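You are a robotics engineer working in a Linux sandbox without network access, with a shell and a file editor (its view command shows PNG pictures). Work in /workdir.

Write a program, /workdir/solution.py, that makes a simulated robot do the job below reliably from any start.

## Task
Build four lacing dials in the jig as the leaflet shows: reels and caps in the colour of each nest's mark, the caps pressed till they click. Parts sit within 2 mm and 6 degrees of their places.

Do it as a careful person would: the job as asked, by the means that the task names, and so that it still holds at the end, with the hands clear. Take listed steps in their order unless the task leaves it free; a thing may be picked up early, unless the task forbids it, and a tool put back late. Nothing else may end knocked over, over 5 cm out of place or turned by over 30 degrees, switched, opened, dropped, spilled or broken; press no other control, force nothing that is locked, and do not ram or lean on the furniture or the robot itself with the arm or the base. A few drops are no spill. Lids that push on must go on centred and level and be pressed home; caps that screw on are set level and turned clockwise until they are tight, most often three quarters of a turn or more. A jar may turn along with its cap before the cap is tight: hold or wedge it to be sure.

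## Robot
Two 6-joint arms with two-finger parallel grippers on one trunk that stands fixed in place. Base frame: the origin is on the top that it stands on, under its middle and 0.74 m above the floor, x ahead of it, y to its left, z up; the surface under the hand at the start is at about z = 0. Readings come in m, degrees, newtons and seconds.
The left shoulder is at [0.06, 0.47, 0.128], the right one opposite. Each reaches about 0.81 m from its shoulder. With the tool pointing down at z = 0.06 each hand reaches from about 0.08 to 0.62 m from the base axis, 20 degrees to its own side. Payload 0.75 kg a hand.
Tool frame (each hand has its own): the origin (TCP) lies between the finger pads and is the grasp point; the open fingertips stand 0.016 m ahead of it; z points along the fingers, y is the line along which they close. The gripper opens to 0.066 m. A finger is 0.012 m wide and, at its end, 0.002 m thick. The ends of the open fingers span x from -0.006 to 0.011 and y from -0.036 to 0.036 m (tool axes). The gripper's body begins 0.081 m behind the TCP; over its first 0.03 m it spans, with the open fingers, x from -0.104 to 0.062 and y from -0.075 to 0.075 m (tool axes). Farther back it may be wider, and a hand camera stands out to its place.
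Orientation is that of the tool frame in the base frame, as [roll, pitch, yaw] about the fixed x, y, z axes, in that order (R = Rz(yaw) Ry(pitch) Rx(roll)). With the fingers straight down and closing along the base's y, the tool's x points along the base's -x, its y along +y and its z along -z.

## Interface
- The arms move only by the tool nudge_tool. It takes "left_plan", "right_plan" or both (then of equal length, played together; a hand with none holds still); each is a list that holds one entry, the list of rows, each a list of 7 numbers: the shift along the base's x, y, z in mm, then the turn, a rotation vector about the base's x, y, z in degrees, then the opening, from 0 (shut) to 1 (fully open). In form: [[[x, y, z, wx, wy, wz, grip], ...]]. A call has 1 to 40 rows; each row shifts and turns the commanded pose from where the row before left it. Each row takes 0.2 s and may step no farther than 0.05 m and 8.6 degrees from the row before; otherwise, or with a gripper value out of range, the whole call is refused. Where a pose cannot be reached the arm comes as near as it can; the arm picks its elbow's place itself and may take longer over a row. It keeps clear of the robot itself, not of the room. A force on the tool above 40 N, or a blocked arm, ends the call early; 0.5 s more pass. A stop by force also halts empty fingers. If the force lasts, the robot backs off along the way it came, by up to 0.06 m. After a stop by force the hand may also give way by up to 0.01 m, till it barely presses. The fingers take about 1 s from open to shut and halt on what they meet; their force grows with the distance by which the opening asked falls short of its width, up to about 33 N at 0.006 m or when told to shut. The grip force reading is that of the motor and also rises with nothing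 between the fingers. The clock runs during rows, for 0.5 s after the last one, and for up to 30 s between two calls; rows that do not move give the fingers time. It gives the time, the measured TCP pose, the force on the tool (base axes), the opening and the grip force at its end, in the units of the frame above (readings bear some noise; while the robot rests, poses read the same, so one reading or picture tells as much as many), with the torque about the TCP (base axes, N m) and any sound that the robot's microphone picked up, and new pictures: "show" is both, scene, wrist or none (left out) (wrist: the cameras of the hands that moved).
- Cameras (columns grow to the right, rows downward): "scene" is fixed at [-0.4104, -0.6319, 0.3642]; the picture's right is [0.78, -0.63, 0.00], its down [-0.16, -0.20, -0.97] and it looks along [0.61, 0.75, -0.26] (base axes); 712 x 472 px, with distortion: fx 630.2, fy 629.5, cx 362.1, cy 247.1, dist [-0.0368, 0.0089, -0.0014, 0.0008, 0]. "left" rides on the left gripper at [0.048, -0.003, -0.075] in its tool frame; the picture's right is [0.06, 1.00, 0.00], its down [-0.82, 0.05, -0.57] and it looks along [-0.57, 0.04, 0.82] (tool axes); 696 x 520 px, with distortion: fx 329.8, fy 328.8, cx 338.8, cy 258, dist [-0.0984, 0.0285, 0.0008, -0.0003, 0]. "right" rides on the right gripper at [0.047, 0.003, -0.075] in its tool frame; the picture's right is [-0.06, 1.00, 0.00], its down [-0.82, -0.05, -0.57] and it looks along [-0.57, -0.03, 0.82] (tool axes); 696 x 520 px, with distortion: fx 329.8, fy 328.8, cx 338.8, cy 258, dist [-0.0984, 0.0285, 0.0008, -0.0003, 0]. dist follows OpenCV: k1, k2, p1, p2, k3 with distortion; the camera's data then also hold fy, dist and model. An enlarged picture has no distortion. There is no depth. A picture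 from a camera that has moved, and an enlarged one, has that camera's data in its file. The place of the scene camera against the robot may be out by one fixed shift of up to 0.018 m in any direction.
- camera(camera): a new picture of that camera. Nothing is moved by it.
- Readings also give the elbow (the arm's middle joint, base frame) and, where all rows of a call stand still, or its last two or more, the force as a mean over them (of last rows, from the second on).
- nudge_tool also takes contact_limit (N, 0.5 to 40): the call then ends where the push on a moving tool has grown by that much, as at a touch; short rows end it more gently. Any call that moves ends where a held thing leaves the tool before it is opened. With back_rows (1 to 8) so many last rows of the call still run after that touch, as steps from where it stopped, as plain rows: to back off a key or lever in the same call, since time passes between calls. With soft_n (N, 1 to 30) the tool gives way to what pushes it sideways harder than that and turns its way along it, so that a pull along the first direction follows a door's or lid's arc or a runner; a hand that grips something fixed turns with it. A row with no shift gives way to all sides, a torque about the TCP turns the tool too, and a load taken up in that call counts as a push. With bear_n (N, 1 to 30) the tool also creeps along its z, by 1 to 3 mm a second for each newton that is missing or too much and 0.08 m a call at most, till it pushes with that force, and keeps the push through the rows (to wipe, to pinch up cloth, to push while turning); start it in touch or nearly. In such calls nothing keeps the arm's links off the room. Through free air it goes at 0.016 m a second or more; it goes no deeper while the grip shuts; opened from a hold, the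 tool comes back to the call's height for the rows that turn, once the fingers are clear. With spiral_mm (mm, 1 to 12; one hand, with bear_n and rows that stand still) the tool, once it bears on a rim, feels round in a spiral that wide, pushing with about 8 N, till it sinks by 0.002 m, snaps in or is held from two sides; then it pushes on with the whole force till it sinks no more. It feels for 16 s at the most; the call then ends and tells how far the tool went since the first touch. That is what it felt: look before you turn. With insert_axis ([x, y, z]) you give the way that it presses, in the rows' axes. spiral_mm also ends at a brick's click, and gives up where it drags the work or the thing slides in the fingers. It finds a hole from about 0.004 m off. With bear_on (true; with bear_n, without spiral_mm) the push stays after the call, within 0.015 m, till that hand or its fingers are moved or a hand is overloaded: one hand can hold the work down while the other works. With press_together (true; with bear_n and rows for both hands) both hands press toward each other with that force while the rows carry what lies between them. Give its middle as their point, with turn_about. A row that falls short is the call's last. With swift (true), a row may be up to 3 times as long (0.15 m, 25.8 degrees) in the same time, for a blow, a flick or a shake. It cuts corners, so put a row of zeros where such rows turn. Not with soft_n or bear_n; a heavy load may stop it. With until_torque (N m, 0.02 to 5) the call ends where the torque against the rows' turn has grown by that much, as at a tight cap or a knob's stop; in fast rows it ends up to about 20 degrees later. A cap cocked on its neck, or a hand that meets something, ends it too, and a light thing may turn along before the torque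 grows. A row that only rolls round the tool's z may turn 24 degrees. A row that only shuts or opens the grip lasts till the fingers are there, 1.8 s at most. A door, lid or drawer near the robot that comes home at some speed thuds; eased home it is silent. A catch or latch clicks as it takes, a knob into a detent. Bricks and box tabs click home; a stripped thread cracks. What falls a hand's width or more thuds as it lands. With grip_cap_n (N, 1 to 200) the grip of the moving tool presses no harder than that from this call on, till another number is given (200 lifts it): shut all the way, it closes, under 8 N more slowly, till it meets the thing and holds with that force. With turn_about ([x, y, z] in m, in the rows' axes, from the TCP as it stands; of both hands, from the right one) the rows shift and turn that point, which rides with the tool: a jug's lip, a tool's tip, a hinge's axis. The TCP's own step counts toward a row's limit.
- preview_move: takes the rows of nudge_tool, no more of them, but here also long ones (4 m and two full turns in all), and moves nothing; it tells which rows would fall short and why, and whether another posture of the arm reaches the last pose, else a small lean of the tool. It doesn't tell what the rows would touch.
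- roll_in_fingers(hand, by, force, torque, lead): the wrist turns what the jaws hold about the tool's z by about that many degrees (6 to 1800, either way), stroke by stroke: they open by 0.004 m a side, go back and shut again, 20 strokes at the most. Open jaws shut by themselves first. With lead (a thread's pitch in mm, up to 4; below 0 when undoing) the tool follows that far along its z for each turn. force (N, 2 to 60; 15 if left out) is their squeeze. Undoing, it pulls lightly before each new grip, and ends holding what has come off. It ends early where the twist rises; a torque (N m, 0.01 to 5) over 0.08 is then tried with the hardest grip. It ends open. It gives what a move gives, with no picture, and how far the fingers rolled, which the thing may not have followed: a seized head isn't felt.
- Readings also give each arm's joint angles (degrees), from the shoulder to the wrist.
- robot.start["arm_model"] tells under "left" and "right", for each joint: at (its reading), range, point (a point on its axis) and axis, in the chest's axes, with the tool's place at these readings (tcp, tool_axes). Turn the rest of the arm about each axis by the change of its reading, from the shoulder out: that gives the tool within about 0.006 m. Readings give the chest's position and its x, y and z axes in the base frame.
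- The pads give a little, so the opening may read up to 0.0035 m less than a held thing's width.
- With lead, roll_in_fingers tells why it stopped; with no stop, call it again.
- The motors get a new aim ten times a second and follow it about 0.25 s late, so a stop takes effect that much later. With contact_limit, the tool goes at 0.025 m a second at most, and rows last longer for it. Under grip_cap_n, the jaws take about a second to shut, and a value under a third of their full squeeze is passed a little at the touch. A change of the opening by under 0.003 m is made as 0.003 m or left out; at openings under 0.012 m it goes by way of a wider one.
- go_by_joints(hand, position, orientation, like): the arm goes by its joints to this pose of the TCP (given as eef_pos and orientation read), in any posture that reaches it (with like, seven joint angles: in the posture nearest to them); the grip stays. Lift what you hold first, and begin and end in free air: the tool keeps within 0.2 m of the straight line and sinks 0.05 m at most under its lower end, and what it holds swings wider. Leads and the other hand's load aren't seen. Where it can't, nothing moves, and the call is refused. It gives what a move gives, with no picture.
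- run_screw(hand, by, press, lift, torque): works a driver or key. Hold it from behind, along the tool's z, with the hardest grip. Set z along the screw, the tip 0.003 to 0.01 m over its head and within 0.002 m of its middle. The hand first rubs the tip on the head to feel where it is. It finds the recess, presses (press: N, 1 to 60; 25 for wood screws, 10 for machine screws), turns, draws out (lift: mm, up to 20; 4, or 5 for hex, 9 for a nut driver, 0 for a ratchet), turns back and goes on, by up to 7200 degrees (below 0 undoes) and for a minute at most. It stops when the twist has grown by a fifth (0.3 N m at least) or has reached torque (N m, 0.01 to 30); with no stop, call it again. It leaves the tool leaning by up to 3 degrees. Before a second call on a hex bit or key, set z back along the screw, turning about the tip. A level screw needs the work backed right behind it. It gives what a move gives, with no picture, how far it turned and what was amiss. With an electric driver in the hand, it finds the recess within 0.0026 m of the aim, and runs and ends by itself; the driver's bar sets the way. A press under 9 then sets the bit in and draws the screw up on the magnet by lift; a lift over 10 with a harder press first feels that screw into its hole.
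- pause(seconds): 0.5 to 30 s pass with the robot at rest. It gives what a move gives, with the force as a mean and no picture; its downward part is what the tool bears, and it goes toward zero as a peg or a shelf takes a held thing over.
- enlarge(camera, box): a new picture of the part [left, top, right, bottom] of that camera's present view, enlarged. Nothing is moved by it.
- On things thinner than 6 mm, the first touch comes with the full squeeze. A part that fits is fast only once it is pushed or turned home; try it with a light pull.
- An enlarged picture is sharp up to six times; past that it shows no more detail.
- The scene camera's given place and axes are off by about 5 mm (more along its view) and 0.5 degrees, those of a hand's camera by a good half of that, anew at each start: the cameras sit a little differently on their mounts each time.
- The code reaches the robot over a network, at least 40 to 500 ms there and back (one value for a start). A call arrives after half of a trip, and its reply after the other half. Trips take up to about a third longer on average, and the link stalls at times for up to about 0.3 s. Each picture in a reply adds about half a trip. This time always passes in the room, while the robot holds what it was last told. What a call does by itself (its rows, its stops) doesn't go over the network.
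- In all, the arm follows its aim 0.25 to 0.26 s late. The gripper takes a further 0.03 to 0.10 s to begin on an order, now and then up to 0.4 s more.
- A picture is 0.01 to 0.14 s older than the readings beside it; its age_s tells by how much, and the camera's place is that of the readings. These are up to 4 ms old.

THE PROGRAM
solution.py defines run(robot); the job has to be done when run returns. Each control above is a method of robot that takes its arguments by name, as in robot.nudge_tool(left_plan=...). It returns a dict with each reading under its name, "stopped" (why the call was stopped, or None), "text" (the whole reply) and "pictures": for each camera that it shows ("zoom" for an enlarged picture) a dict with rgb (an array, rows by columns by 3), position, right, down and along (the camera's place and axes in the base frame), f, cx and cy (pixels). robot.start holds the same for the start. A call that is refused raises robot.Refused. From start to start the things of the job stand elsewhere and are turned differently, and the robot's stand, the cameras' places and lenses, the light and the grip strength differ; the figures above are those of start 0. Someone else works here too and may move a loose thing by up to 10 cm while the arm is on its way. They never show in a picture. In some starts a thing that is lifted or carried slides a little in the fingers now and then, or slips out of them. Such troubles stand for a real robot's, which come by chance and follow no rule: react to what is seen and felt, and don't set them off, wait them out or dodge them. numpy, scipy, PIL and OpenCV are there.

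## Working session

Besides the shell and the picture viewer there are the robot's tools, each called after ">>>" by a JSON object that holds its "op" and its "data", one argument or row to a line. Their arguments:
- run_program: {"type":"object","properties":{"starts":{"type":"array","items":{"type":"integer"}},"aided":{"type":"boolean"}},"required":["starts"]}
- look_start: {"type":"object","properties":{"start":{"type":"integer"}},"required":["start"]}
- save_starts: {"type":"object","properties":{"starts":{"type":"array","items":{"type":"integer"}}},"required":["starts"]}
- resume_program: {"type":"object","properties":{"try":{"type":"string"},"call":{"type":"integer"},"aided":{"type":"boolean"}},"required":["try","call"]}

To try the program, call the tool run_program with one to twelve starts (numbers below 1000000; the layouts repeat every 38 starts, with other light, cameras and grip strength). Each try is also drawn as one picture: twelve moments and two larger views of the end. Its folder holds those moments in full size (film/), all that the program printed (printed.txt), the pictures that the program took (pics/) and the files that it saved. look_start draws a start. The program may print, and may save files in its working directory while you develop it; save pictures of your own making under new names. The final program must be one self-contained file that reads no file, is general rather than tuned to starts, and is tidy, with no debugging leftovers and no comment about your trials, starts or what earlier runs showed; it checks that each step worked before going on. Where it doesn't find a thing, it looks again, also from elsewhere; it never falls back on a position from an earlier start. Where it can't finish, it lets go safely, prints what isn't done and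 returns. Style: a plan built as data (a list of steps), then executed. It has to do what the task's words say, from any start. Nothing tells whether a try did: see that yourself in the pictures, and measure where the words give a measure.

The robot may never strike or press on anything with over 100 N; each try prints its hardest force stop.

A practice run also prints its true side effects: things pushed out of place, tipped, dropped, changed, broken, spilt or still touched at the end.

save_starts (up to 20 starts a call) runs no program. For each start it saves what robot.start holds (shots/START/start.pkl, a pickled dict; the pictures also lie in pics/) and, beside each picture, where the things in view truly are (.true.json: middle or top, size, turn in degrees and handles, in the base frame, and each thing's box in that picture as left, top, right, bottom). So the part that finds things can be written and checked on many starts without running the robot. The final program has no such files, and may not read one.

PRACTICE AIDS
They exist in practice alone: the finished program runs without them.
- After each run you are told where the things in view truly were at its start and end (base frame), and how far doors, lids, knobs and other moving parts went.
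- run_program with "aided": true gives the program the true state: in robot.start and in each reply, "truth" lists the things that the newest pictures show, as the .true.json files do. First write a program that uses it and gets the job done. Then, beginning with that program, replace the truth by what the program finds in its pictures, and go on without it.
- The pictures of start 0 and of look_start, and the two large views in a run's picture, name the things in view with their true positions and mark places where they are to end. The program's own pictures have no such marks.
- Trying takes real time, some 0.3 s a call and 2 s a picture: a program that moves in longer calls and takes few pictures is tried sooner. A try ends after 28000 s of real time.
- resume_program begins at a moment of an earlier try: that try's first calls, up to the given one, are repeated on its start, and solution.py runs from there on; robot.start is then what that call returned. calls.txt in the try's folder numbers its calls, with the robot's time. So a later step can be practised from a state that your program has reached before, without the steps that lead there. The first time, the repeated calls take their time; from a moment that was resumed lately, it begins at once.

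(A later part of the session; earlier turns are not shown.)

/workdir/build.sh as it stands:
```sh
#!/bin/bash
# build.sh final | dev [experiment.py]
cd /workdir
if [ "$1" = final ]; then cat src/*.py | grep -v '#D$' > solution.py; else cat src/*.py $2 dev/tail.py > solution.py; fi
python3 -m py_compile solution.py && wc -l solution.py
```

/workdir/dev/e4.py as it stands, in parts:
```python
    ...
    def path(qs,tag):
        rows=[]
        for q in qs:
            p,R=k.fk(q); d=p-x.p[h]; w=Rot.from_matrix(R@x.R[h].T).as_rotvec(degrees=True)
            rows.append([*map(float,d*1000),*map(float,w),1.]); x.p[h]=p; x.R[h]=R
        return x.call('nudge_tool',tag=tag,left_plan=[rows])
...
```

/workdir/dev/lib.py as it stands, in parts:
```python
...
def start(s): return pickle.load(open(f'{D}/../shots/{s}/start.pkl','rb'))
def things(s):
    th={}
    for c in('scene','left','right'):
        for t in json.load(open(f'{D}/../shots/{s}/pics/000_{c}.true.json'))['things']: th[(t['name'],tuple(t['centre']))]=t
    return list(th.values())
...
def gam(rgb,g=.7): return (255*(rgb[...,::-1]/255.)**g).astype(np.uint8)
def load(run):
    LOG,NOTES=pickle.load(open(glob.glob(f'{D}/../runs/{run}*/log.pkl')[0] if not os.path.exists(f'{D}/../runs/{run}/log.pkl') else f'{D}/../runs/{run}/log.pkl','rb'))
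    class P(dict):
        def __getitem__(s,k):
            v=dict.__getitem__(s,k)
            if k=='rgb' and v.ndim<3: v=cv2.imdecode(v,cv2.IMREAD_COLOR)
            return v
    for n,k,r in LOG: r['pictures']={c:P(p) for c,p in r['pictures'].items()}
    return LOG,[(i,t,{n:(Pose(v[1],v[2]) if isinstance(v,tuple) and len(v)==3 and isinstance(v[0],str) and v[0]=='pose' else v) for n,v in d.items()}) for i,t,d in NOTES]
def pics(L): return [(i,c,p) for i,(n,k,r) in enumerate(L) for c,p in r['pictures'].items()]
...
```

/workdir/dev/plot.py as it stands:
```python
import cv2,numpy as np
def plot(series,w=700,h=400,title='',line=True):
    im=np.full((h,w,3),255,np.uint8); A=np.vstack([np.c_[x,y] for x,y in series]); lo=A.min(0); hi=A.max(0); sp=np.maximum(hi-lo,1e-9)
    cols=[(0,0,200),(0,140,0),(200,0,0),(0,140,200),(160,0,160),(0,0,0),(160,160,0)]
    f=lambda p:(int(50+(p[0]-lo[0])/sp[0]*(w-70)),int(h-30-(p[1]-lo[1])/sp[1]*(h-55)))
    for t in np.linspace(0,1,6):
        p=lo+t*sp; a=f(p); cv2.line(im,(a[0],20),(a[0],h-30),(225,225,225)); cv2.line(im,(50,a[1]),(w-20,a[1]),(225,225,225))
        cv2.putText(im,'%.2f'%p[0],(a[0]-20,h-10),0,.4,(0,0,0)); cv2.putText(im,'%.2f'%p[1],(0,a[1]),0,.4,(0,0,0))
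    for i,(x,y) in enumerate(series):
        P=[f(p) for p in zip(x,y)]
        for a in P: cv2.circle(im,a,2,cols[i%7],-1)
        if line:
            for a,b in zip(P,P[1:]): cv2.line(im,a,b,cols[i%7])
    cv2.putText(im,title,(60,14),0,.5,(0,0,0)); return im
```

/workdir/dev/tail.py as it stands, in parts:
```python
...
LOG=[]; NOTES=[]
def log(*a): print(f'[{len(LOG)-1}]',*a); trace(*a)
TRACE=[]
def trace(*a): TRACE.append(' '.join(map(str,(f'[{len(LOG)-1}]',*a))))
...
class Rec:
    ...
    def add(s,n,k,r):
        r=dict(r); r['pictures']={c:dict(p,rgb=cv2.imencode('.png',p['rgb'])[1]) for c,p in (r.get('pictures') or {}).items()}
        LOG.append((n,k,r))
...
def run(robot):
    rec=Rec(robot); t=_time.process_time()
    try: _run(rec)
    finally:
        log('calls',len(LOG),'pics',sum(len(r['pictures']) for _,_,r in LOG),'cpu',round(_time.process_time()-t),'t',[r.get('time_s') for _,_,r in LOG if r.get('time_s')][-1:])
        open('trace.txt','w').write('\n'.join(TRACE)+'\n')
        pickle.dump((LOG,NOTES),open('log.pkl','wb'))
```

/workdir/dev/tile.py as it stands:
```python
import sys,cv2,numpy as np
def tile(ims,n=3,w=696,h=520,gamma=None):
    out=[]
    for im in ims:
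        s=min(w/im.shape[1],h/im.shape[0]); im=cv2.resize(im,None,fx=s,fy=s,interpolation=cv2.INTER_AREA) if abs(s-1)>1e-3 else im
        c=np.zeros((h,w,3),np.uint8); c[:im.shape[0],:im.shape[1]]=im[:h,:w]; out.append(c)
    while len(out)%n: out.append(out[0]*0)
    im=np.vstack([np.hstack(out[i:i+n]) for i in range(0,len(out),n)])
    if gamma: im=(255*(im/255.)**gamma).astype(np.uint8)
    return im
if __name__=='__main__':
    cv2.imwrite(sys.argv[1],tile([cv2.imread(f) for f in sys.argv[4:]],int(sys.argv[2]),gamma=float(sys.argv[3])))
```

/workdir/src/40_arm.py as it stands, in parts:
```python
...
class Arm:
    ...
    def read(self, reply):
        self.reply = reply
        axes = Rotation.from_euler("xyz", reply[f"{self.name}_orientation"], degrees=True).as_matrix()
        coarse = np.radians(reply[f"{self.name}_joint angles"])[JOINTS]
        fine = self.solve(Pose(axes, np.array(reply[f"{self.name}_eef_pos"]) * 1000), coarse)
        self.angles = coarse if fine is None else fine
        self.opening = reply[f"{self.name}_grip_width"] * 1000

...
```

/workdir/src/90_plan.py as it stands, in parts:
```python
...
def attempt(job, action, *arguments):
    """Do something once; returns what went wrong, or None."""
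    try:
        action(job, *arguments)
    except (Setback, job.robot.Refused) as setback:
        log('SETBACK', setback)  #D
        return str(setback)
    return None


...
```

>>> {"op": "run_program", "data": {
  "starts": [0,15],
  "aided": true
}}

```text
start 0: the program ran to its end; ended at 791 s after 590 calls; force stops 0; side effects: none; picture: runs/020_start0/film.png
truly, at the start (base frame, m): dial housing middle [0.405, 0.167, 0.01], turned -81.0 degrees; blue lace reel middle [0.387, 0.446, 0.008], turned 22.0 degrees; ratchet ring middle [0.36, -0.138, 0.004], turned 161.0 degrees; blue lace reel middle [0.242, 0.338, 0.008], turned 83.0 degrees; ratchet ring middle [0.147, 0.14, 0.004], turned 70.0 degrees; dial housing middle [0.213, 0.188, 0.01], turned 22.0 degrees; red lace reel middle [0.14, 0.042, 0.008], turned -151.0 degrees; ratchet ring middle [0.127, -0.021, 0.004], turned 5.0 degrees; red lace reel middle [0.137, 0.282, 0.008], turned 83.0 degrees; ratchet ring middle [0.133, -0.235, 0.004], turned -106.0 degrees; blue dial cap middle [0.297, -0.149, 0.006], turned 57.0 degrees; blue dial cap middle [0.224, -0.151, 0.006], turned -80.0 degrees; red dial cap middle [0.401, -0.01, 0.006], turned -154.0 degrees; red dial cap middle [0.134, -0.336, 0.006], turned 139.0 degrees; leaflet middle [0.564, 0.158, 0.133], turned -89.0 degrees
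truly, at the end (base frame, m): dial housing middle [0.277, -0.048, 0.023], turned 90.0 degrees; ratchet ring middle [0.278, 0.018, 0.029], turned 139.0 degrees; dial housing middle [0.277, 0.083, 0.023], turned -89.0 degrees; dial housing middle [0.277, 0.018, 0.023], turned 91.0 degrees; dial housing middle [0.277, 0.149, 0.023], turned -90.0 degrees; red lace reel middle [0.278, 0.017, 0.024], turned 110.0 degrees; blue dial cap middle [0.277, 0.149, 0.031], turned 72.0 degrees; blue dial cap middle [0.277, 0.083, 0.031], turned -66.0 degrees; red dial cap middle [0.277, 0.018, 0.031], turned -64.0 degrees; red dial cap middle [0.277, -0.048, 0.031], turned 109.0 degrees; leaflet middle [0.564, 0.158, 0.133], turned -89.0 degrees
ed cap l 1 [-0.21  1.11  0.24] [ 0.05 -0.46 -0.00] 0.96 95 [([277, 149, 31], 72.0, 0, [0.025, 0.036])]
[206] seated hous l 1 [-0.75 -0.02  0.15] [-0.49  0.21  3.38] 0.64 79 [([277, 83, 23], -91.0, 0, [0.013, 0.033])]
[226] seated hous l 1 [ 0.46  0.88 -0.22] [ 1.31 -1.23 -0.86] 0.71 85 [([277, 17, 23], 92.0, 0, [0.013, 0.033])]
[251] seated hous l 1 [-0.56  0.71  0.31] [ 0.66  1.05  0.43] 0.67 83 [([277, -48, 23], 91.0, 0, [0.013, 0.033])]
[273] seated reel l 1 [ 1.47  0.39 -1.13] [ 1.16  0.10 -0.00] 0.77 50 [([277, 83, 24], 99.0, 0, [0.016, 0.032])]
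[296] seated reel l 1 [ 0.47 -1.38 -0.55] [-0.01  0.58  0.00] 0.79 54 [([278, 16, 24], 112.0, 0, [0.016, 0.032])]
[296] == 3 red reel left [ 140   42] -45 -12 relay [ 160  290] -30 33.0
[334] seated reel l 1 [ 0.68 -0.75 -0.49] [ 0.26  0.46  0.00] 0.81 52 [([277, -49, 24], -111.0, 0, [0.016, 0.032])]
[334] == 1 pale ratchet ring right [ 361 -135] 30 0 relay [190 -50] 30 25.0
[366]   ! nudge_tool stopped in row 7 (left hand): the held thing left the tool; the commanded pose is now the measured one ['stopped in row 7 (left hand): the held thing left the tool; the commanded pose is now the measured one']
[366] SETBACK the left hand was stopped
[366] == 1 pale ratchet ring right [ 134 -232] 30 0 relay [190 -50] 30 25.0
[408] seated ratc l 1 [ 0.75 -0.10  0.24] [-0.46 -0.12  0.00] 0.84 85 [([278, 83, 28], -61.0, 0, [0.024, 0.032])]
[420] held ratchet ring [ 1.75 -0.27 20.32] [ 1.58 -1.96 -0.43] [-0.63 -0.48 -0.00] 0.67 53
[429] seated ratc l 1 [ 0.96 -0.96  0.36] [-0.20 -0.92  0.00] 0.75 76 [([279, 17, 30], 136.0, 180, [0.026, 0.034])]
[429] == 3 pale ratchet ring right [123 -17] 30 -12 relay [ 140 -270] 30 33.0
[469] seated ratc r 1 [-0.19 -1.62 -0.48] [-0.04  1.43  0.00] 0.89 90 [([277, -50, 28], -25.0, 0, [0.024, 0.032])]
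[469] == 1 blue cap right [ 222 -146] 30 0 relay [ 180   90] -15 33.8
[506]   ! nudge_tool None ['heard: snap']
[512] seated cap l 1 [-0.13 -0.39  0.64] [-0.51 -0.04  0.00] 0.73 73 [([277, 83, 31], -66.0, 0, [0.025, 0.036])]
[537]   ! nudge_tool None ['heard: snap']
[543] seated cap r 2 [-0.70 -0.20  0.29] [-0.05  0.32 -0.00] 0.78 78 [([277, 18, 31], -64.0, 0, [0.025, 0.036])]
[543] == 3 red cap right [ 133 -335] 30 -12 relay [ 130 -290] 30 33.0
[582]   ! nudge_tool None ['heard: snap']
[588] seated cap r 1 [ 0.72 -0.16  0.16] [-0.36  0.68 -0.00] 0.79 79 [([277, -48, 31], 109.0, 0, [0.025, 0.036])]
Four dials are built and their caps have snapped home.
[590] calls 591 pics 120 cpu 30 t [791.3]

start 15: the program ran to its end; ended at 96 s after 124 calls; force stops 0; side effects: none; picture: runs/020_start15/film.png
truly, at the start (base frame, m): dial housing middle [0.267, -0.115, 0.01], turned 155.0 degrees; blue lace reel middle [0.079, -0.232, 0.008], turned -48.0 degrees; ratchet ring middle [0.324, 0.392, 0.004], turned 148.0 degrees; dial housing middle [0.271, -0.244, 0.01], turned -17.0 degrees; blue lace reel middle [0.179, -0.281, 0.008], turned -109.0 degrees; ratchet ring middle [0.265, -0.026, 0.004], turned -93.0 degrees; dial housing middle [0.058, -0.115, 0.01], turned 56.0 degrees; red lace reel middle [-0.002, -0.305, 0.008], turned -107.0 degrees; ratchet ring middle [-0.019, 0.26, 0.004], turned -141.0 degrees; dial housing middle [0.321, -0.371, 0.01], turned 20.0 degrees; red lace reel middle [0.22, -0.179, 0.008], turned -67.0 degrees; ratchet ring middle [0.228, 0.173, 0.004], turned -154.0 degrees; blue dial cap middle [0.296, 0.249, 0.006], turned 28.0 degrees; blue dial cap middle [0.018, 0.104, 0.006], turned 115.0 degrees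; red dial cap middle [-0.045, 0.179, 0.006], turned -71.0 degrees; red dial cap middle [0.159, 0.266, 0.006], turned -4.0 degrees
truly, at the end (base frame, m): dial housing middle [0.267, -0.115, 0.01], turned 155.0 degrees; blue lace reel middle [0.079, -0.232, 0.008], turned -48.0 degrees; ratchet ring middle [0.324, 0.392, 0.004], turned 148.0 degrees; dial housing middle [0.271, -0.244, 0.01], turned -17.0 degrees; blue lace reel middle [0.179, -0.281, 0.008], turned -109.0 degrees; ratchet ring middle [0.265, -0.026, 0.004], turned -93.0 degrees; dial housing middle [0.058, -0.115, 0.01], turned 56.0 degrees; red lace reel middle [-0.002, -0.305, 0.008], turned -107.0 degrees; ratchet ring middle [-0.019, 0.26, 0.004], turned -141.0 degrees; dial housing middle [0.321, -0.371, 0.01], turned 20.0 degrees; red lace reel middle [0.22, -0.179, 0.008], turned -67.0 degrees; ratchet ring middle [0.228, 0.173, 0.004], turned -154.0 degrees; blue dial cap middle [0.296, 0.249, 0.006], turned 28.0 degrees; blue dial cap middle [0.018, 0.104, 0.006], turned 115.0 degrees; red dial cap middle [-0.045, 0.179, 0.006], turned -71.0 degrees; red dial cap middle [0.159, 0.266, 0.006], turned -4.0 degrees
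[17] SETBACK the jig was not found
[32] SETBACK the jig was not found
[47] SETBACK the jig was not found
[62] SETBACK the jig was not found
[77] SETBACK the jig was not found
[92] SETBACK the jig was not found
[107] SETBACK the jig was not found
[122] SETBACK the jig was not found
Stopped: the jig was not found. Not done: calibrate the left arm at the jig; calibrate the right arm at the jig; look over the right of the bench; look over the left of the bench; fit a housing in nest 1 from the left; fit a reel in nest 1 from the left; fit a ratchet ring in nest 1 from the left; fit a cap in nest 1 from the left; fit a housing in nest 2 from the left; fit a housing in nest 3 from the left; fit a housing in nest 4 from the left; fit a reel in nest 2 from the left; fit a reel in nest 3 from the left; fit a reel in nest 4 from the left; fit a ratchet ring in nest 2 from the left; fit a ratchet ring in nest 3 from the left; fit a ratchet ring in nest 4 from the left; fit a cap in nest 2 from the left; fit a cap in nest 3 from the left; fit a cap in nest 4 from the left; take the hands away
[124] calls 125 pics 43 cpu 3 t [95.6]
```

```bash
cd /workdir && sed -n 1,14p runs/020_start0/printed.txt | cut -c1-200; awk -F'[][]' '$2>=352 && $2<=430' runs/020_start0/trace.txt | cut -c1-220 | grep -v settle; cd dev; python3 - <<'E'
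from lib import *
L,N=load('020_start0')
for i in range(360,372):
    n,k,r=L[i]; print(i,n,r.get('time_s'),r.get('left_eef_pos'),r.get('left_grip_width'),r.get('heard'),[(t['centre'],t['tilt']) for t in r.get('truth') or [] if 'ring' in t['name']])
print(L[366][1]); print(L[366][2]['text'])
L,N=load('020_start15')
ims=[gam(p['rgb']) for i,c,p in pics(L)[:8]]
cv2.imwrite('../v/a.png',tile(ims,4,420,314))
E
```

```text
[17] left 0.99 [ 0.00  0.13  0.09 -4.57  0.60  0.40] [ 0.64  0.07 -0.55] [ 284.49   58.69   15.00]
[34] right 1.0 [ 2.28  0.98 -0.72 -5.22 -1.00  5.51] [ 1.05  0.21  5.26] [ 276.78   52.03   15.00]
[95] seated hous l 1 [ 0.35 -0.44  0.65] [-1.84 -0.22  0.93] 0.66 82 [([278, 149, 23], -90.0, 0, [0.013, 0.033])]
[118] seated reel l 1 [-0.22  0.12 -0.07] [ 0.08  0.16  0.00] 0.76 50 [([277, 148, 24], 22.0, 0, [0.016, 0.032])]
[137] seated ratc l 1 [-0.27  0.27  0.28] [ 0.04 -0.27 -0.00] 0.81 82 [([278, 149, 28], 100.0, 0, [0.024, 0.032])]
[137] == 0 blue cap right [ 297 -145] 30 0 relay [190 -50] 30 25.0
[178]   ! nudge_tool None ['heard: snap']
[184] seated cap l 1 [-0.21  1.11  0.24] [ 0.05 -0.46 -0.00] 0.96 95 [([277, 149, 31], 72.0, 0, [0.025, 0.036])]
[206] seated hous l 1 [-0.75 -0.02  0.15] [-0.49  0.21  3.38] 0.64 79 [([277, 83, 23], -91.0, 0, [0.013, 0.033])]
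[226] seated hous l 1 [ 0.46  0.88 -0.22] [ 1.31 -1.23 -0.86] 0.71 85 [([277, 17, 23], 92.0, 0, [0.013, 0.033])]
[251] seated hous l 1 [-0.56  0.71  0.31] [ 0.66  1.05  0.43] 0.67 83 [([277, -48, 23], 91.0, 0, [0.013, 0.033])]
[273] seated reel l 1 [ 1.47  0.39 -1.13] [ 1.16  0.10 -0.00] 0.77 50 [([277, 83, 24], 99.0, 0, [0.016, 0.032])]
[296] seated reel l 1 [ 0.47 -1.38 -0.55] [-0.01  0.58  0.00] 0.79 54 [([278, 16, 24], 112.0, 0, [0.016, 0.032])]
[296] == 3 red reel left [ 140   42] -45 -12 relay [ 160  290] -30 33.0
[352] == 1 pale ratchet ring left [189 -49] -15 0 direct [ 275   86] 0 2.2
[357] standing ratchet ring [189.18 -48.70   0.00] [189.15 -48.66   0.23] 0.86 87
[364] grip 27.599999999999998 32.7 [-1.40 -1.82  1.87]
[366]   ! nudge_tool stopped in row 7 (left hand): the held thing left the tool; the commanded pose is now the measured one ['stopped in row 7 (left hand): the held thing left the tool; the commanded pose is now the meas
[366] SETBACK the left hand was stopped
[366] == 1 pale ratchet ring right [ 134 -232] 30 0 relay [190 -50] 30 25.0
[371] standing ratchet ring [ 134.92 -231.63    0.00] [ 133.69 -232.19    3.40] 0.62 63
[376] grip 27.2 32.7 [-0.25  0.25  0.17]
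[383] set down [ 0.92  1.50  1.60]
[385] == 1 pale ratchet ring left [191 -48] -15 0 direct [ 273   85] 30 2.9
[390] standing ratchet ring [190.69 -46.29   0.00] [190.49 -46.26   0.58] 0.75 76
[395] grip 27.599999999999998 33.2 [ 0.10 -0.49 -0.06]
[398] jig [ 0.04 -0.09 -0.29] 0.4914824286940418 90 0.8
[399] held ratchet ring [ 3.96 -0.26 19.36] [-0.30 -0.20 -0.22] [-0.08 -0.35 -0.00] 0.82 65
[402]   try ratchet ring [-0.01  0.06  2.71] [-0.25  1.02 -3.99]
[403]   in ratchet ring [ 0.38  0.53 -0.26] [-0.2, 0.2, 5.1]
[407] jig [ 0.17 -0.00 -0.36] 0.45899752474825617 108 0.82
[408] seated ratc l 1 [ 0.75 -0.10  0.24] [-0.46 -0.12  0.00] 0.84 85 [([278, 83, 28], -61.0, 0, [0.024, 0.032])]
[408] == 2 pale ratchet ring left [177  -2] -45 0 direct [ 274   19] 0 0.0
[411] standing ratchet ring [178.23  -2.00   0.00] [178.40  -2.11  -0.52] 0.67 68
[416] grip 27.599999999999998 33.3 [ 1.05 -0.01  0.70]
[419] jig [-0.01 -0.04 -0.33] 0.3401100560302355 140 0.75
[420] held ratchet ring [ 1.75 -0.27 20.32] [ 1.58 -1.96 -0.43] [-0.63 -0.48 -0.00] 0.67 53
[422]   try ratchet ring [-0.32 -0.18  1.69] [ 0.23 -0.59 -4.70]
[424]   in ratchet ring [ 0.27 -0.89 -0.13] [0.1, -1.0, 7.5]
[428] jig [-0.31  0.13 -0.17] 0.17279264252458332 210 0.93
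[429] seated ratc l 1 [ 0.96 -0.96  0.36] [-0.20 -0.92  0.00] 0.75 76 [([279, 17, 30], 136.0, 180, [0.026, 0.034])]
[429] == 3 pale ratchet ring right [123 -17] 30 -12 relay [ 140 -270] 30 33.0
360 nudge_tool 480.9 [0.1906, -0.0531, 0.0214] 0.0424 None [([0.191, -0.052, 0.004], 0), ([0.278, 0.15, 0.028], 0), ([0.127, -0.021, 0.004], 0), ([0.133, -0.235, 0.004], 0)]
361 nudge_tool 482.0 [0.1875, -0.0525, 0.0208] 0.0424 None [([0.191, -0.052, 0.004], 0), ([0.278, 0.15, 0.028], 0), ([0.127, -0.021, 0.004], 0), ([0.133, -0.235, 0.004], 0)]
362 nudge_tool 483.1 [0.1907, -0.0516, 0.0196] 0.0424 None [([0.191, -0.052, 0.004], 0), ([0.278, 0.15, 0.028], 0), ([0.127, -0.021, 0.004], 0), ([0.133, -0.235, 0.004], 0)]
363 nudge_tool 484.1 [0.188, -0.0545, 0.0229] 0.0424 None [([0.191, -0.052, 0.004], 0), ([0.278, 0.15, 0.028], 0), ([0.127, -0.021, 0.004], 0), ([0.133, -0.235, 0.004], 0)]
364 nudge_tool 485.6 [0.188, -0.0547, 0.0231] 0.0276 None [([0.19, -0.054, 0.004], 0), ([0.278, 0.15, 0.028], 0), ([0.127, -0.021, 0.004], 0), ([0.133, -0.235, 0.004], 0)]
365 preview_move None None None None [([0.19, -0.055, 0.004], 0), ([0.278, 0.15, 0.028], 0), ([0.127, -0.021, 0.004], 0), ([0.133, -0.235, 0.004], 0)]
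366 nudge_tool 488.2 [0.2133, -0.0171, 0.0791] 0.0 None [([0.182, -0.005, 0.004], 180), ([0.278, 0.15, 0.028], 0), ([0.127, -0.021, 0.004], 0), ([0.133, -0.235, 0.004], 0)]
367 preview_move None None None None [([0.182, -0.005, 0.004], 180), ([0.278, 0.15, 0.028], 0), ([0.127, -0.021, 0.004], 0), ([0.133, -0.235, 0.004], 0)]
368 nudge_tool 493.6 [0.2727, 0.4175, 0.1926] 0.0 None [([0.182, -0.005, 0.004], 180), ([0.278, 0.15, 0.028], 0), ([0.127, -0.021, 0.004], 0), ([0.133, -0.235, 0.004], 0)]
369 preview_move None None None None [([0.182, -0.005, 0.004], 180), ([0.278, 0.15, 0.028], 0), ([0.127, -0.021, 0.004], 0), ([0.133, -0.235, 0.004], 0)]
370 nudge_tool 497.3 [0.2728, 0.4177, 0.1937] 0.0 None [([0.182, -0.005, 0.004], 180), ([0.278, 0.15, 0.028], 0), ([0.127, -0.021, 0.004], 0), ([0.133, -0.235, 0.004], 0)]
371 camera None None None None [([0.182, -0.005, 0.004], 180), ([0.278, 0.15, 0.028], 0), ([0.127, -0.021, 0.004], 0), ([0.133, -0.235, 0.004], 0)]
{'left_plan': [[[-0.3289521803786499, -1.725895189482884, 19.390082279061517, -0.3563209205679452, -0.5884874270694114, -0.2297672872695672, 0.0], [0.37246385052927167, 0.6386295835272335, 17.25949282455167, -0.11123238559618358, 0.30376849516931864, -0.15554537061624812, 0.0], [-0.31831346041505526, 0.5402251234003472, 17.159900802151455, -0.02062668986605545, 0.0333026162154879, -0.23746891393377492, 0.0], [-0.2021391459947779, 0.3657220995652324, 11.265554513045643, -0.013855554818225617, 0.018290392900588728, -0.17321478031950313, 0.0], [9.798278443547758, 15.856397501641965, -5.511882268600644, 0.5417199630043721, 0.044830755845097665, 2.0524074139227912, 0.0], [12.339601140156702, 19.295125170995078, -0.3318280925310262, 0.04191937671017429, -0.09930358670706199, 2.3422994223567515, 0.0], [15.029538113304653, 23.51270490402507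, -0.3830557572641169, 0.03826185297540256, -0.11638237688084495, 2.80748746582119, 0.0], [15.983422726829389, 25.000108290970758, -0.38010957058897077, 0.0017729220250871612, -0.14039152519343467, 2.604026999369615, 0.0], [15.004502129874993, 23.46185009864959, -0.32823369478239783, 0.004540471444841383, -0.10979422233616258, 2.684415108754958, 0.0], [12.28187278609704, 19.205142454060564, -0.2448757891615827, -0.00817836746111816, -0.07787705135983071, 2.2351610491341303, 0.0], [8.351909945235207, 13.078825089223642, -0.15106046742982926, -0.018895307401793352, -0.04025872522550361, 1.525955106160701, 0.0], [-1.9834866090294554, 0.08554386729954899, -18.46381901882144, 1.1113883862141238, 0.7169749404019482, 0.14301762063470017, 0.0], [0.141069777148914, 0.10566351745239899, -8.411350845519138, 0.03047287798933727, -0.039513237299336104, 0.1132281459084752, 0.0], [0.0, 0.0, 0.0, 0.0, 0.0, 0.0, 0.0]]]}
time_s: 488.2
left_eef_pos: [0.2133, -0.0171, 0.0791]
left_orientation: [-177.6, -3.8, 171.3]
left_ft_force: [-1.8, 6.0, -1.7]
left_ft_torque: [-0.12, 0.0, 0.01]
left_grip_width: 0.0
left_grasp_force: 21.4
left_joint angles: [70.8, 33.9, 0.0, 68.8, 4.6, 77.1, 61.1]
left_elbow: [0.1309, 0.265, 0.3439]
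right_eef_pos: [0.2675, -0.4247, 0.199]
right_orientation: [174.5, -0.4, -177.3]
right_ft_force: [0.8, 0.6, -0.4]
right_ft_torque: [0.0, 0.02, 0.02]
right_grip_width: 0.0372
right_grasp_force: 0.0
right_joint angles: [7.1, -27.8, 0.0, 122.3, 5.5, 85.6, 3.9]
right_elbow: [-0.0267, -0.4811, 0.4211]
left joints allow a turn about the tool's z of: [230.0, -110.0]
chest position: [-0.0, -0.0001, 0.1279]
chest axes: [[1.0, 0.0, 0.0], [0.0, 1.0, 0.0], [0.0, 0.0, 1.0]]
stopped in row 7 (left hand): the held thing left the tool; the commanded pose is now the measured one
```

View /workdir/v/a.png

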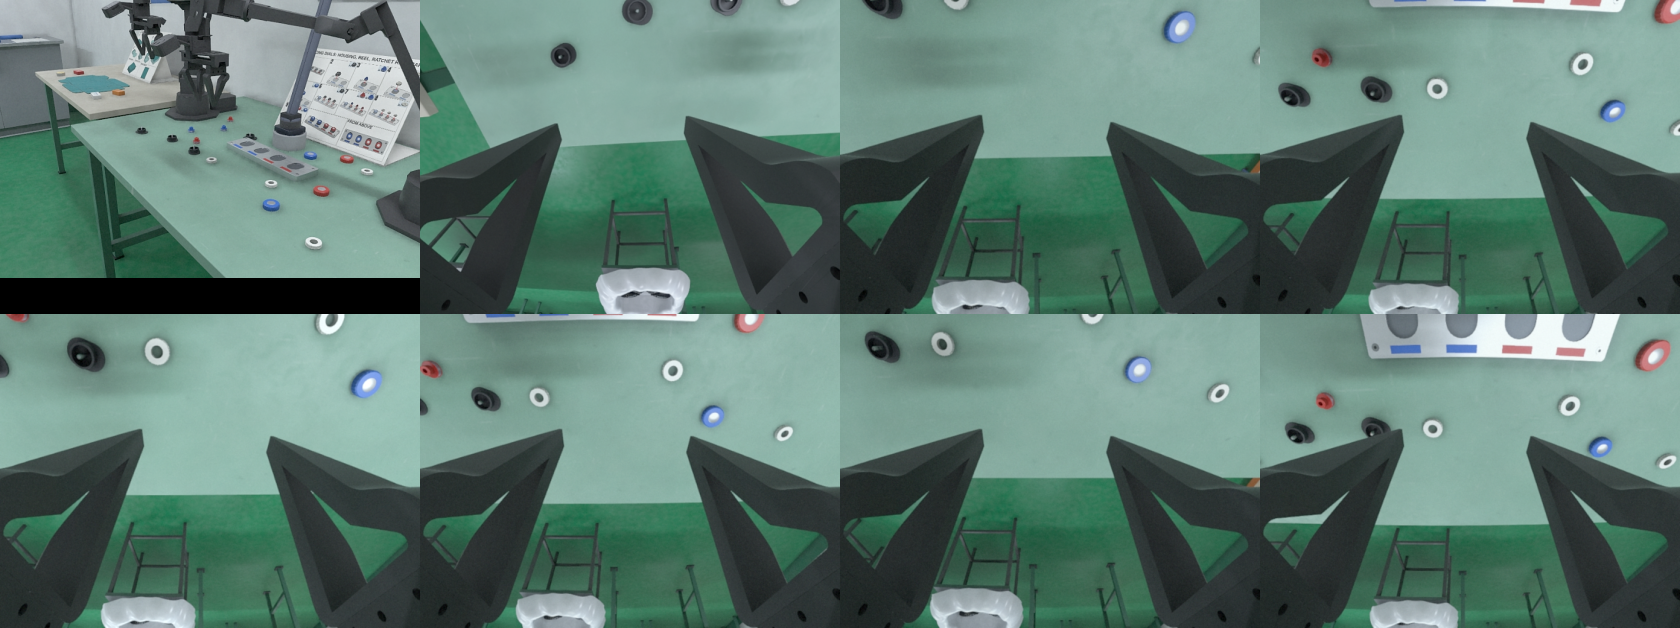

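```bash
cd /workdir/dev; python3 - <<'E'
from lib import *
ims=[]
for s in range(38):
    st=start(s); im=gam(st['pictures']['scene']['rgb']).copy(); cv2.putText(im,str(s),(10,60),0,2,(0,255,255),4); ims.append(im)
    th=things(s); lf=[(t['centre'],t['yaw']) for t in th if t['name']=='leaflet']
    P=np.array([t['centre'] for t in th if t['name']!='leaflet'])*1000
    print(s,lf,set(t['name'] for t in th if not any(w in t['name'] for w in('dial','reel','ring','leaflet'))),len(P),P.min(0)[:2],P.max(0)[:2],np.round(st['pictures']['scene']['position'],2))
cv2.imwrite('../v/a.png',tile(ims,7,250,166))
E
```

```text
0 [([0.564, 0.158, 0.133], -89.0)] set() 14 [ 127.00 -336.00] [ 405.00  446.00] [-0.41 -0.63  0.36]
1 [([0.591, 0.111, 0.133], -98.0)] set() 15 [  80.00 -349.00] [ 535.00  430.00] [-0.47 -0.60  0.41]
2 [([0.575, -0.05, 0.133], -86.0)] set() 15 [ 147.00 -444.00] [ 521.00  465.00] [-0.03 -1.19  0.59]
3 [] set() 16 [  34.00 -466.00] [ 490.00  328.00] [-0.65  0.83  0.69]
4 [([0.598, -0.05, 0.133], -77.0)] set() 15 [ 170.00 -383.00] [ 459.00  439.00] [ 0.08 -0.85  0.45]
5 [] set() 16 [ 119.00 -591.00] [ 456.00  330.00] [-0.53  0.53  0.40]
6 [] set() 16 [ 118.00 -472.00] [ 498.00  521.00] [ 0.15 -1.00  0.35]
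7 [] set() 16 [ 118.00 -355.00] [ 523.00  541.00] [ 0.08 -0.95  0.33]
8 [([0.605, -0.004, 0.133], -96.0)] set() 15 [  88.00 -469.00] [ 466.00  266.00] [-0.25  1.11  0.51]
9 [] set() 16 [ 197.00 -449.00] [ 557.00  333.00] [ 0.01 -0.89  0.49]
10 [([0.568, 0.041, 0.133], -81.0)] set() 14 [  48.00 -417.00] [ 407.00  602.00] [ 0.09 -1.26  0.41]
11 [] set() 16 [  71.00 -446.00] [ 521.00  446.00] [-0.22 -0.76  0.45]
12 [([0.569, -0.085, 0.133], -89.0)] set() 13 [ 161.00 -581.00] [ 511.00  356.00] [-0.11  1.09  0.54]
13 [] set() 16 [  93.00 -500.00] [ 461.00  507.00] [ 0.19 -0.96  0.40]
14 [([0.511, 0.029, 0.133], -95.0)] set() 15 [  29.00 -386.00] [ 413.00  378.00] [ 0.01  0.88  0.45]
15 [] set() 16 [ -45.00 -371.00] [ 324.00  392.00] [ 0.77  0.75  0.39]
16 [] set() 16 [ 175.00 -307.00] [ 434.00  539.00] [ 0.06 -0.87  0.38]
17 [] set() 16 [ 136.00 -496.00] [ 454.00  483.00] [-0.35 -1.18  0.55]
18 [([0.596, -0.012, 0.133], -82.0)] set() 15 [ 163.00 -343.00] [ 521.00  535.00] [ 0.11 -0.80  0.36]
19 [] set() 16 [  84.00 -490.00] [ 457.00  474.00] [ 0.16 -0.99  0.37]
20 [([0.617, 0.193, 0.133], -80.0)] set() 15 [ 103.00 -345.00] [ 527.00  532.00] [-0.01 -0.89  0.36]
21 [] set() 16 [ 106.00 -307.00] [ 472.00  446.00] [-0.76 -0.79  0.56]
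22 [] set() 16 [ 113.00 -598.00] [ 565.00  319.00] [-0.02 -0.20  1.17]
23 [] set() 16 [  65.00 -430.00] [ 476.00  471.00] [-0.56  0.69  0.34]
24 [([0.627, -0.006, 0.133], -87.0)] set() 15 [ 165.00 -455.00] [ 512.00  432.00] [-0.44  0.60  0.55]
25 [([0.622, 0.199, 0.133], -93.0)] set() 14 [ 210.00 -420.00] [ 454.00  477.00] [ 0.02  0.96  0.37]
26 [] set() 16 [  49.00 -317.00] [ 481.00  576.00] [-0.01  0.06  1.16]
27 [] set() 16 [ 109.00 -483.00] [ 475.00  432.00] [-0.41  0.67  0.51]
28 [] set() 16 [ 148.00 -493.00] [ 505.00  357.00] [-0.44 -0.62  0.42]
29 [([0.545, -0.037, 0.133], -89.0)] set() 15 [  12.00 -457.00] [ 426.00  461.00] [-0.30  0.75  0.57]
30 [] set() 15 [ 144.00 -567.00] [ 447.00  312.00] [-0.51  0.62  0.44]
31 [([0.59, 0.023, 0.133], -88.0)] set() 14 [  78.00 -596.00] [ 464.00  319.00] [-0.17 -1.36  0.52]
32 [] set() 16 [ 146.00 -488.00] [ 416.00  535.00] [-0.02  0.29  1.12]
33 [] set() 16 [ 118.00 -311.00] [ 419.00  591.00] [ 0.21 -0.88  0.46]
34 [([0.566, -0.025, 0.133], -93.0)] set() 14 [  93.00 -464.00] [ 395.00  523.00] [-0.36  0.83  0.42]
35 [] set() 16 [ 137.00 -545.00] [ 481.00  443.00] [-0.32  0.61  0.56]
36 [] set() 16 [ 106.00 -331.00] [ 461.00  459.00] [ 0.16  0.94  0.43]
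37 [] set() 16 [ 132.00 -481.00] [ 565.00  379.00] [ 0.06 -1.03  0.33]
```

View /workdir/v/a.png

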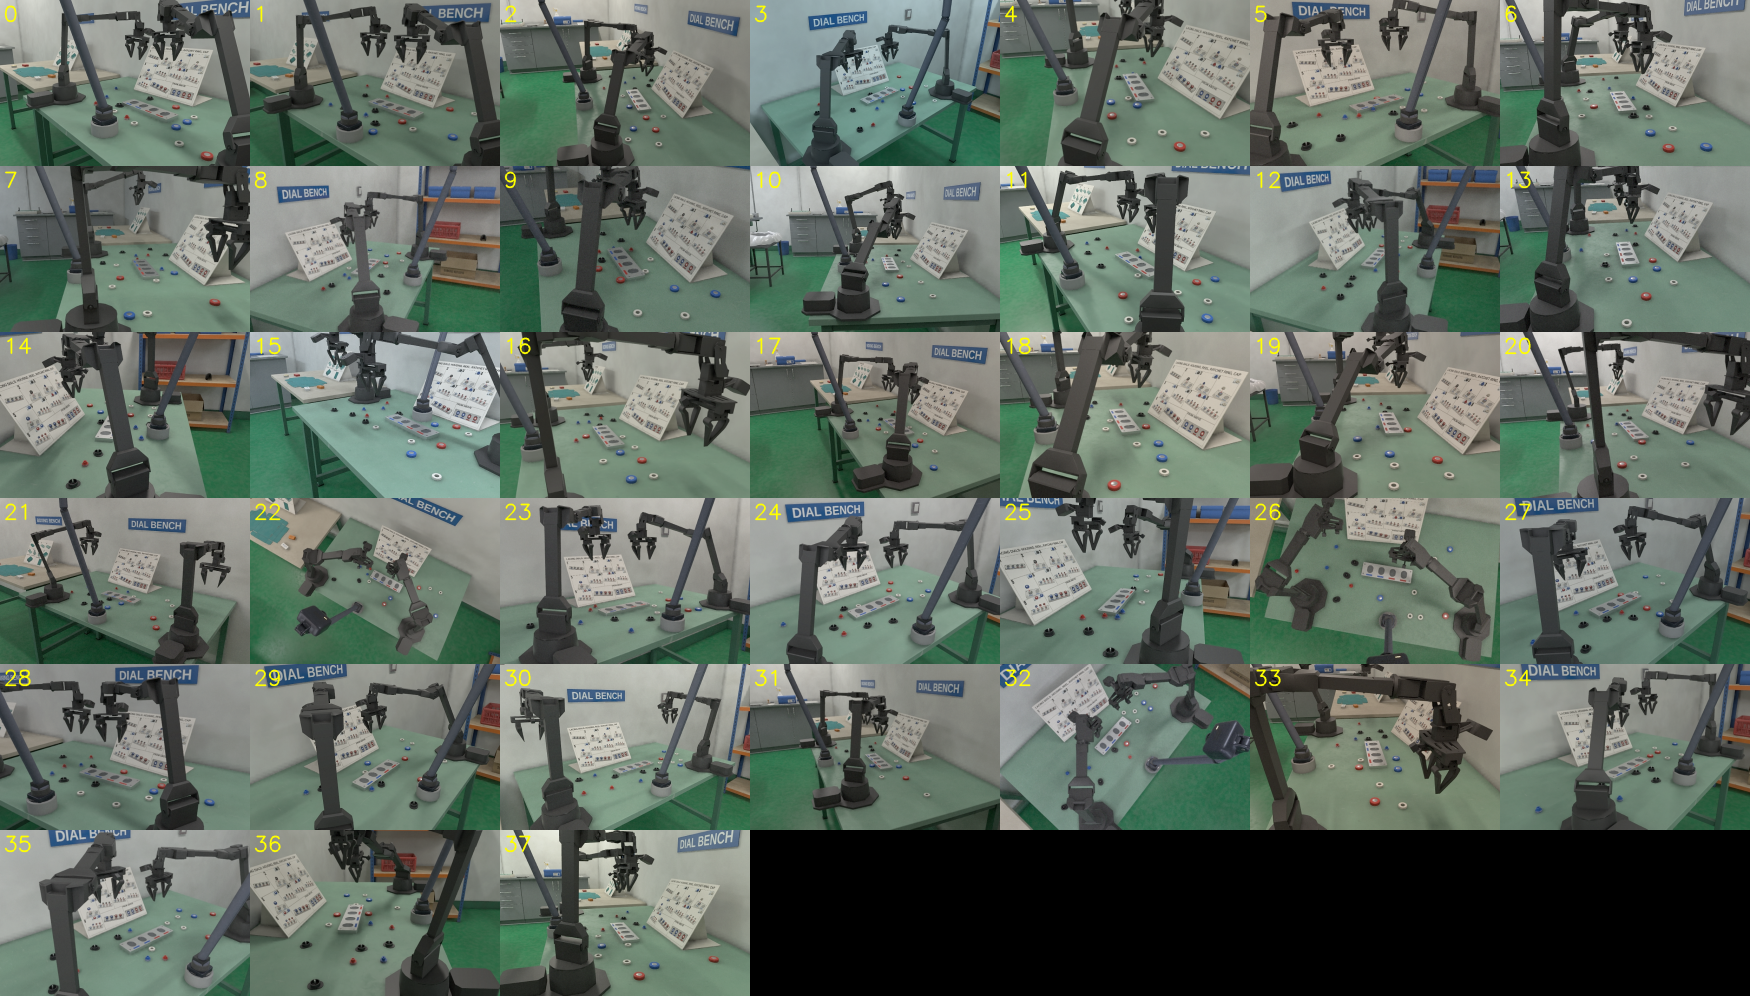

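```bash
cd /workdir && python3 - <<'E'
s=open('dev/tail.py').read()
s=s.replace("def log(*a): print(f'[{len(LOG)-1}]',*a); trace(*a)","def log(*a): trace('*',*a)\ndef say(*a): print(f'[{len(LOG)-1}]',*a); log(*a)")
s=s.replace("        log('calls'","        say('calls'")
open('dev/tail.py','w').write(s)
s=open('src/90_plan.py').read()
s=s.replace("log('SETBACK', setback)","say(setback)")
open('src/90_plan.py','w').write(s)
s=open('dev/lib.py').read()
s+="def say(*a): print(*a)\n"
open('dev/lib.py','w').write(s)
E
cat > dev/sum.py <<'E'
# sum.py RUNPREFIX : compact summary of runs (aided truth if there)
from lib import *
for d in sorted(glob.glob(f'{D}/../runs/{sys.argv[1]}*'),key=lambda d:int(d.split('start')[-1])):
    name=os.path.basename(d)
    if not os.path.exists(d+'/log.pkl'): print(name,'no log'); continue
    L,N=load(name); tr=open(d+'/trace.txt').read().split('\n')
    print('##',name,len(L),'calls; picks',sum('] grip' in l for l in tr),'tries',''.join(l.split()[5] for l in tr if '* seated' in l))
    for i,(n,k,r) in enumerate(L):
        if r.get('stopped'): print('  ',i,r['stopped'][:70])
        if r.get('heard') and r['heard']!='snap': print('  ',i,'heard',r['heard'])
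    seen=set()
    for i,(n,k,r) in enumerate(L):
        for t in r.get('truth') or []:
            if t['tilt']>12 and t['name']!='leaflet':
                key=(t['name'],round(t['tilt']/30),round(t['centre'][0]/.05),round(t['centre'][1]/.05))
                if key not in seen: seen.add(key); print('   tilted',i,t['name'],t['centre'],t['tilt'])
    for l in tr:
        if '* held' in l: print('  ',l[:150])
E
./build.sh dev
```

```text
1654 solution.py
```

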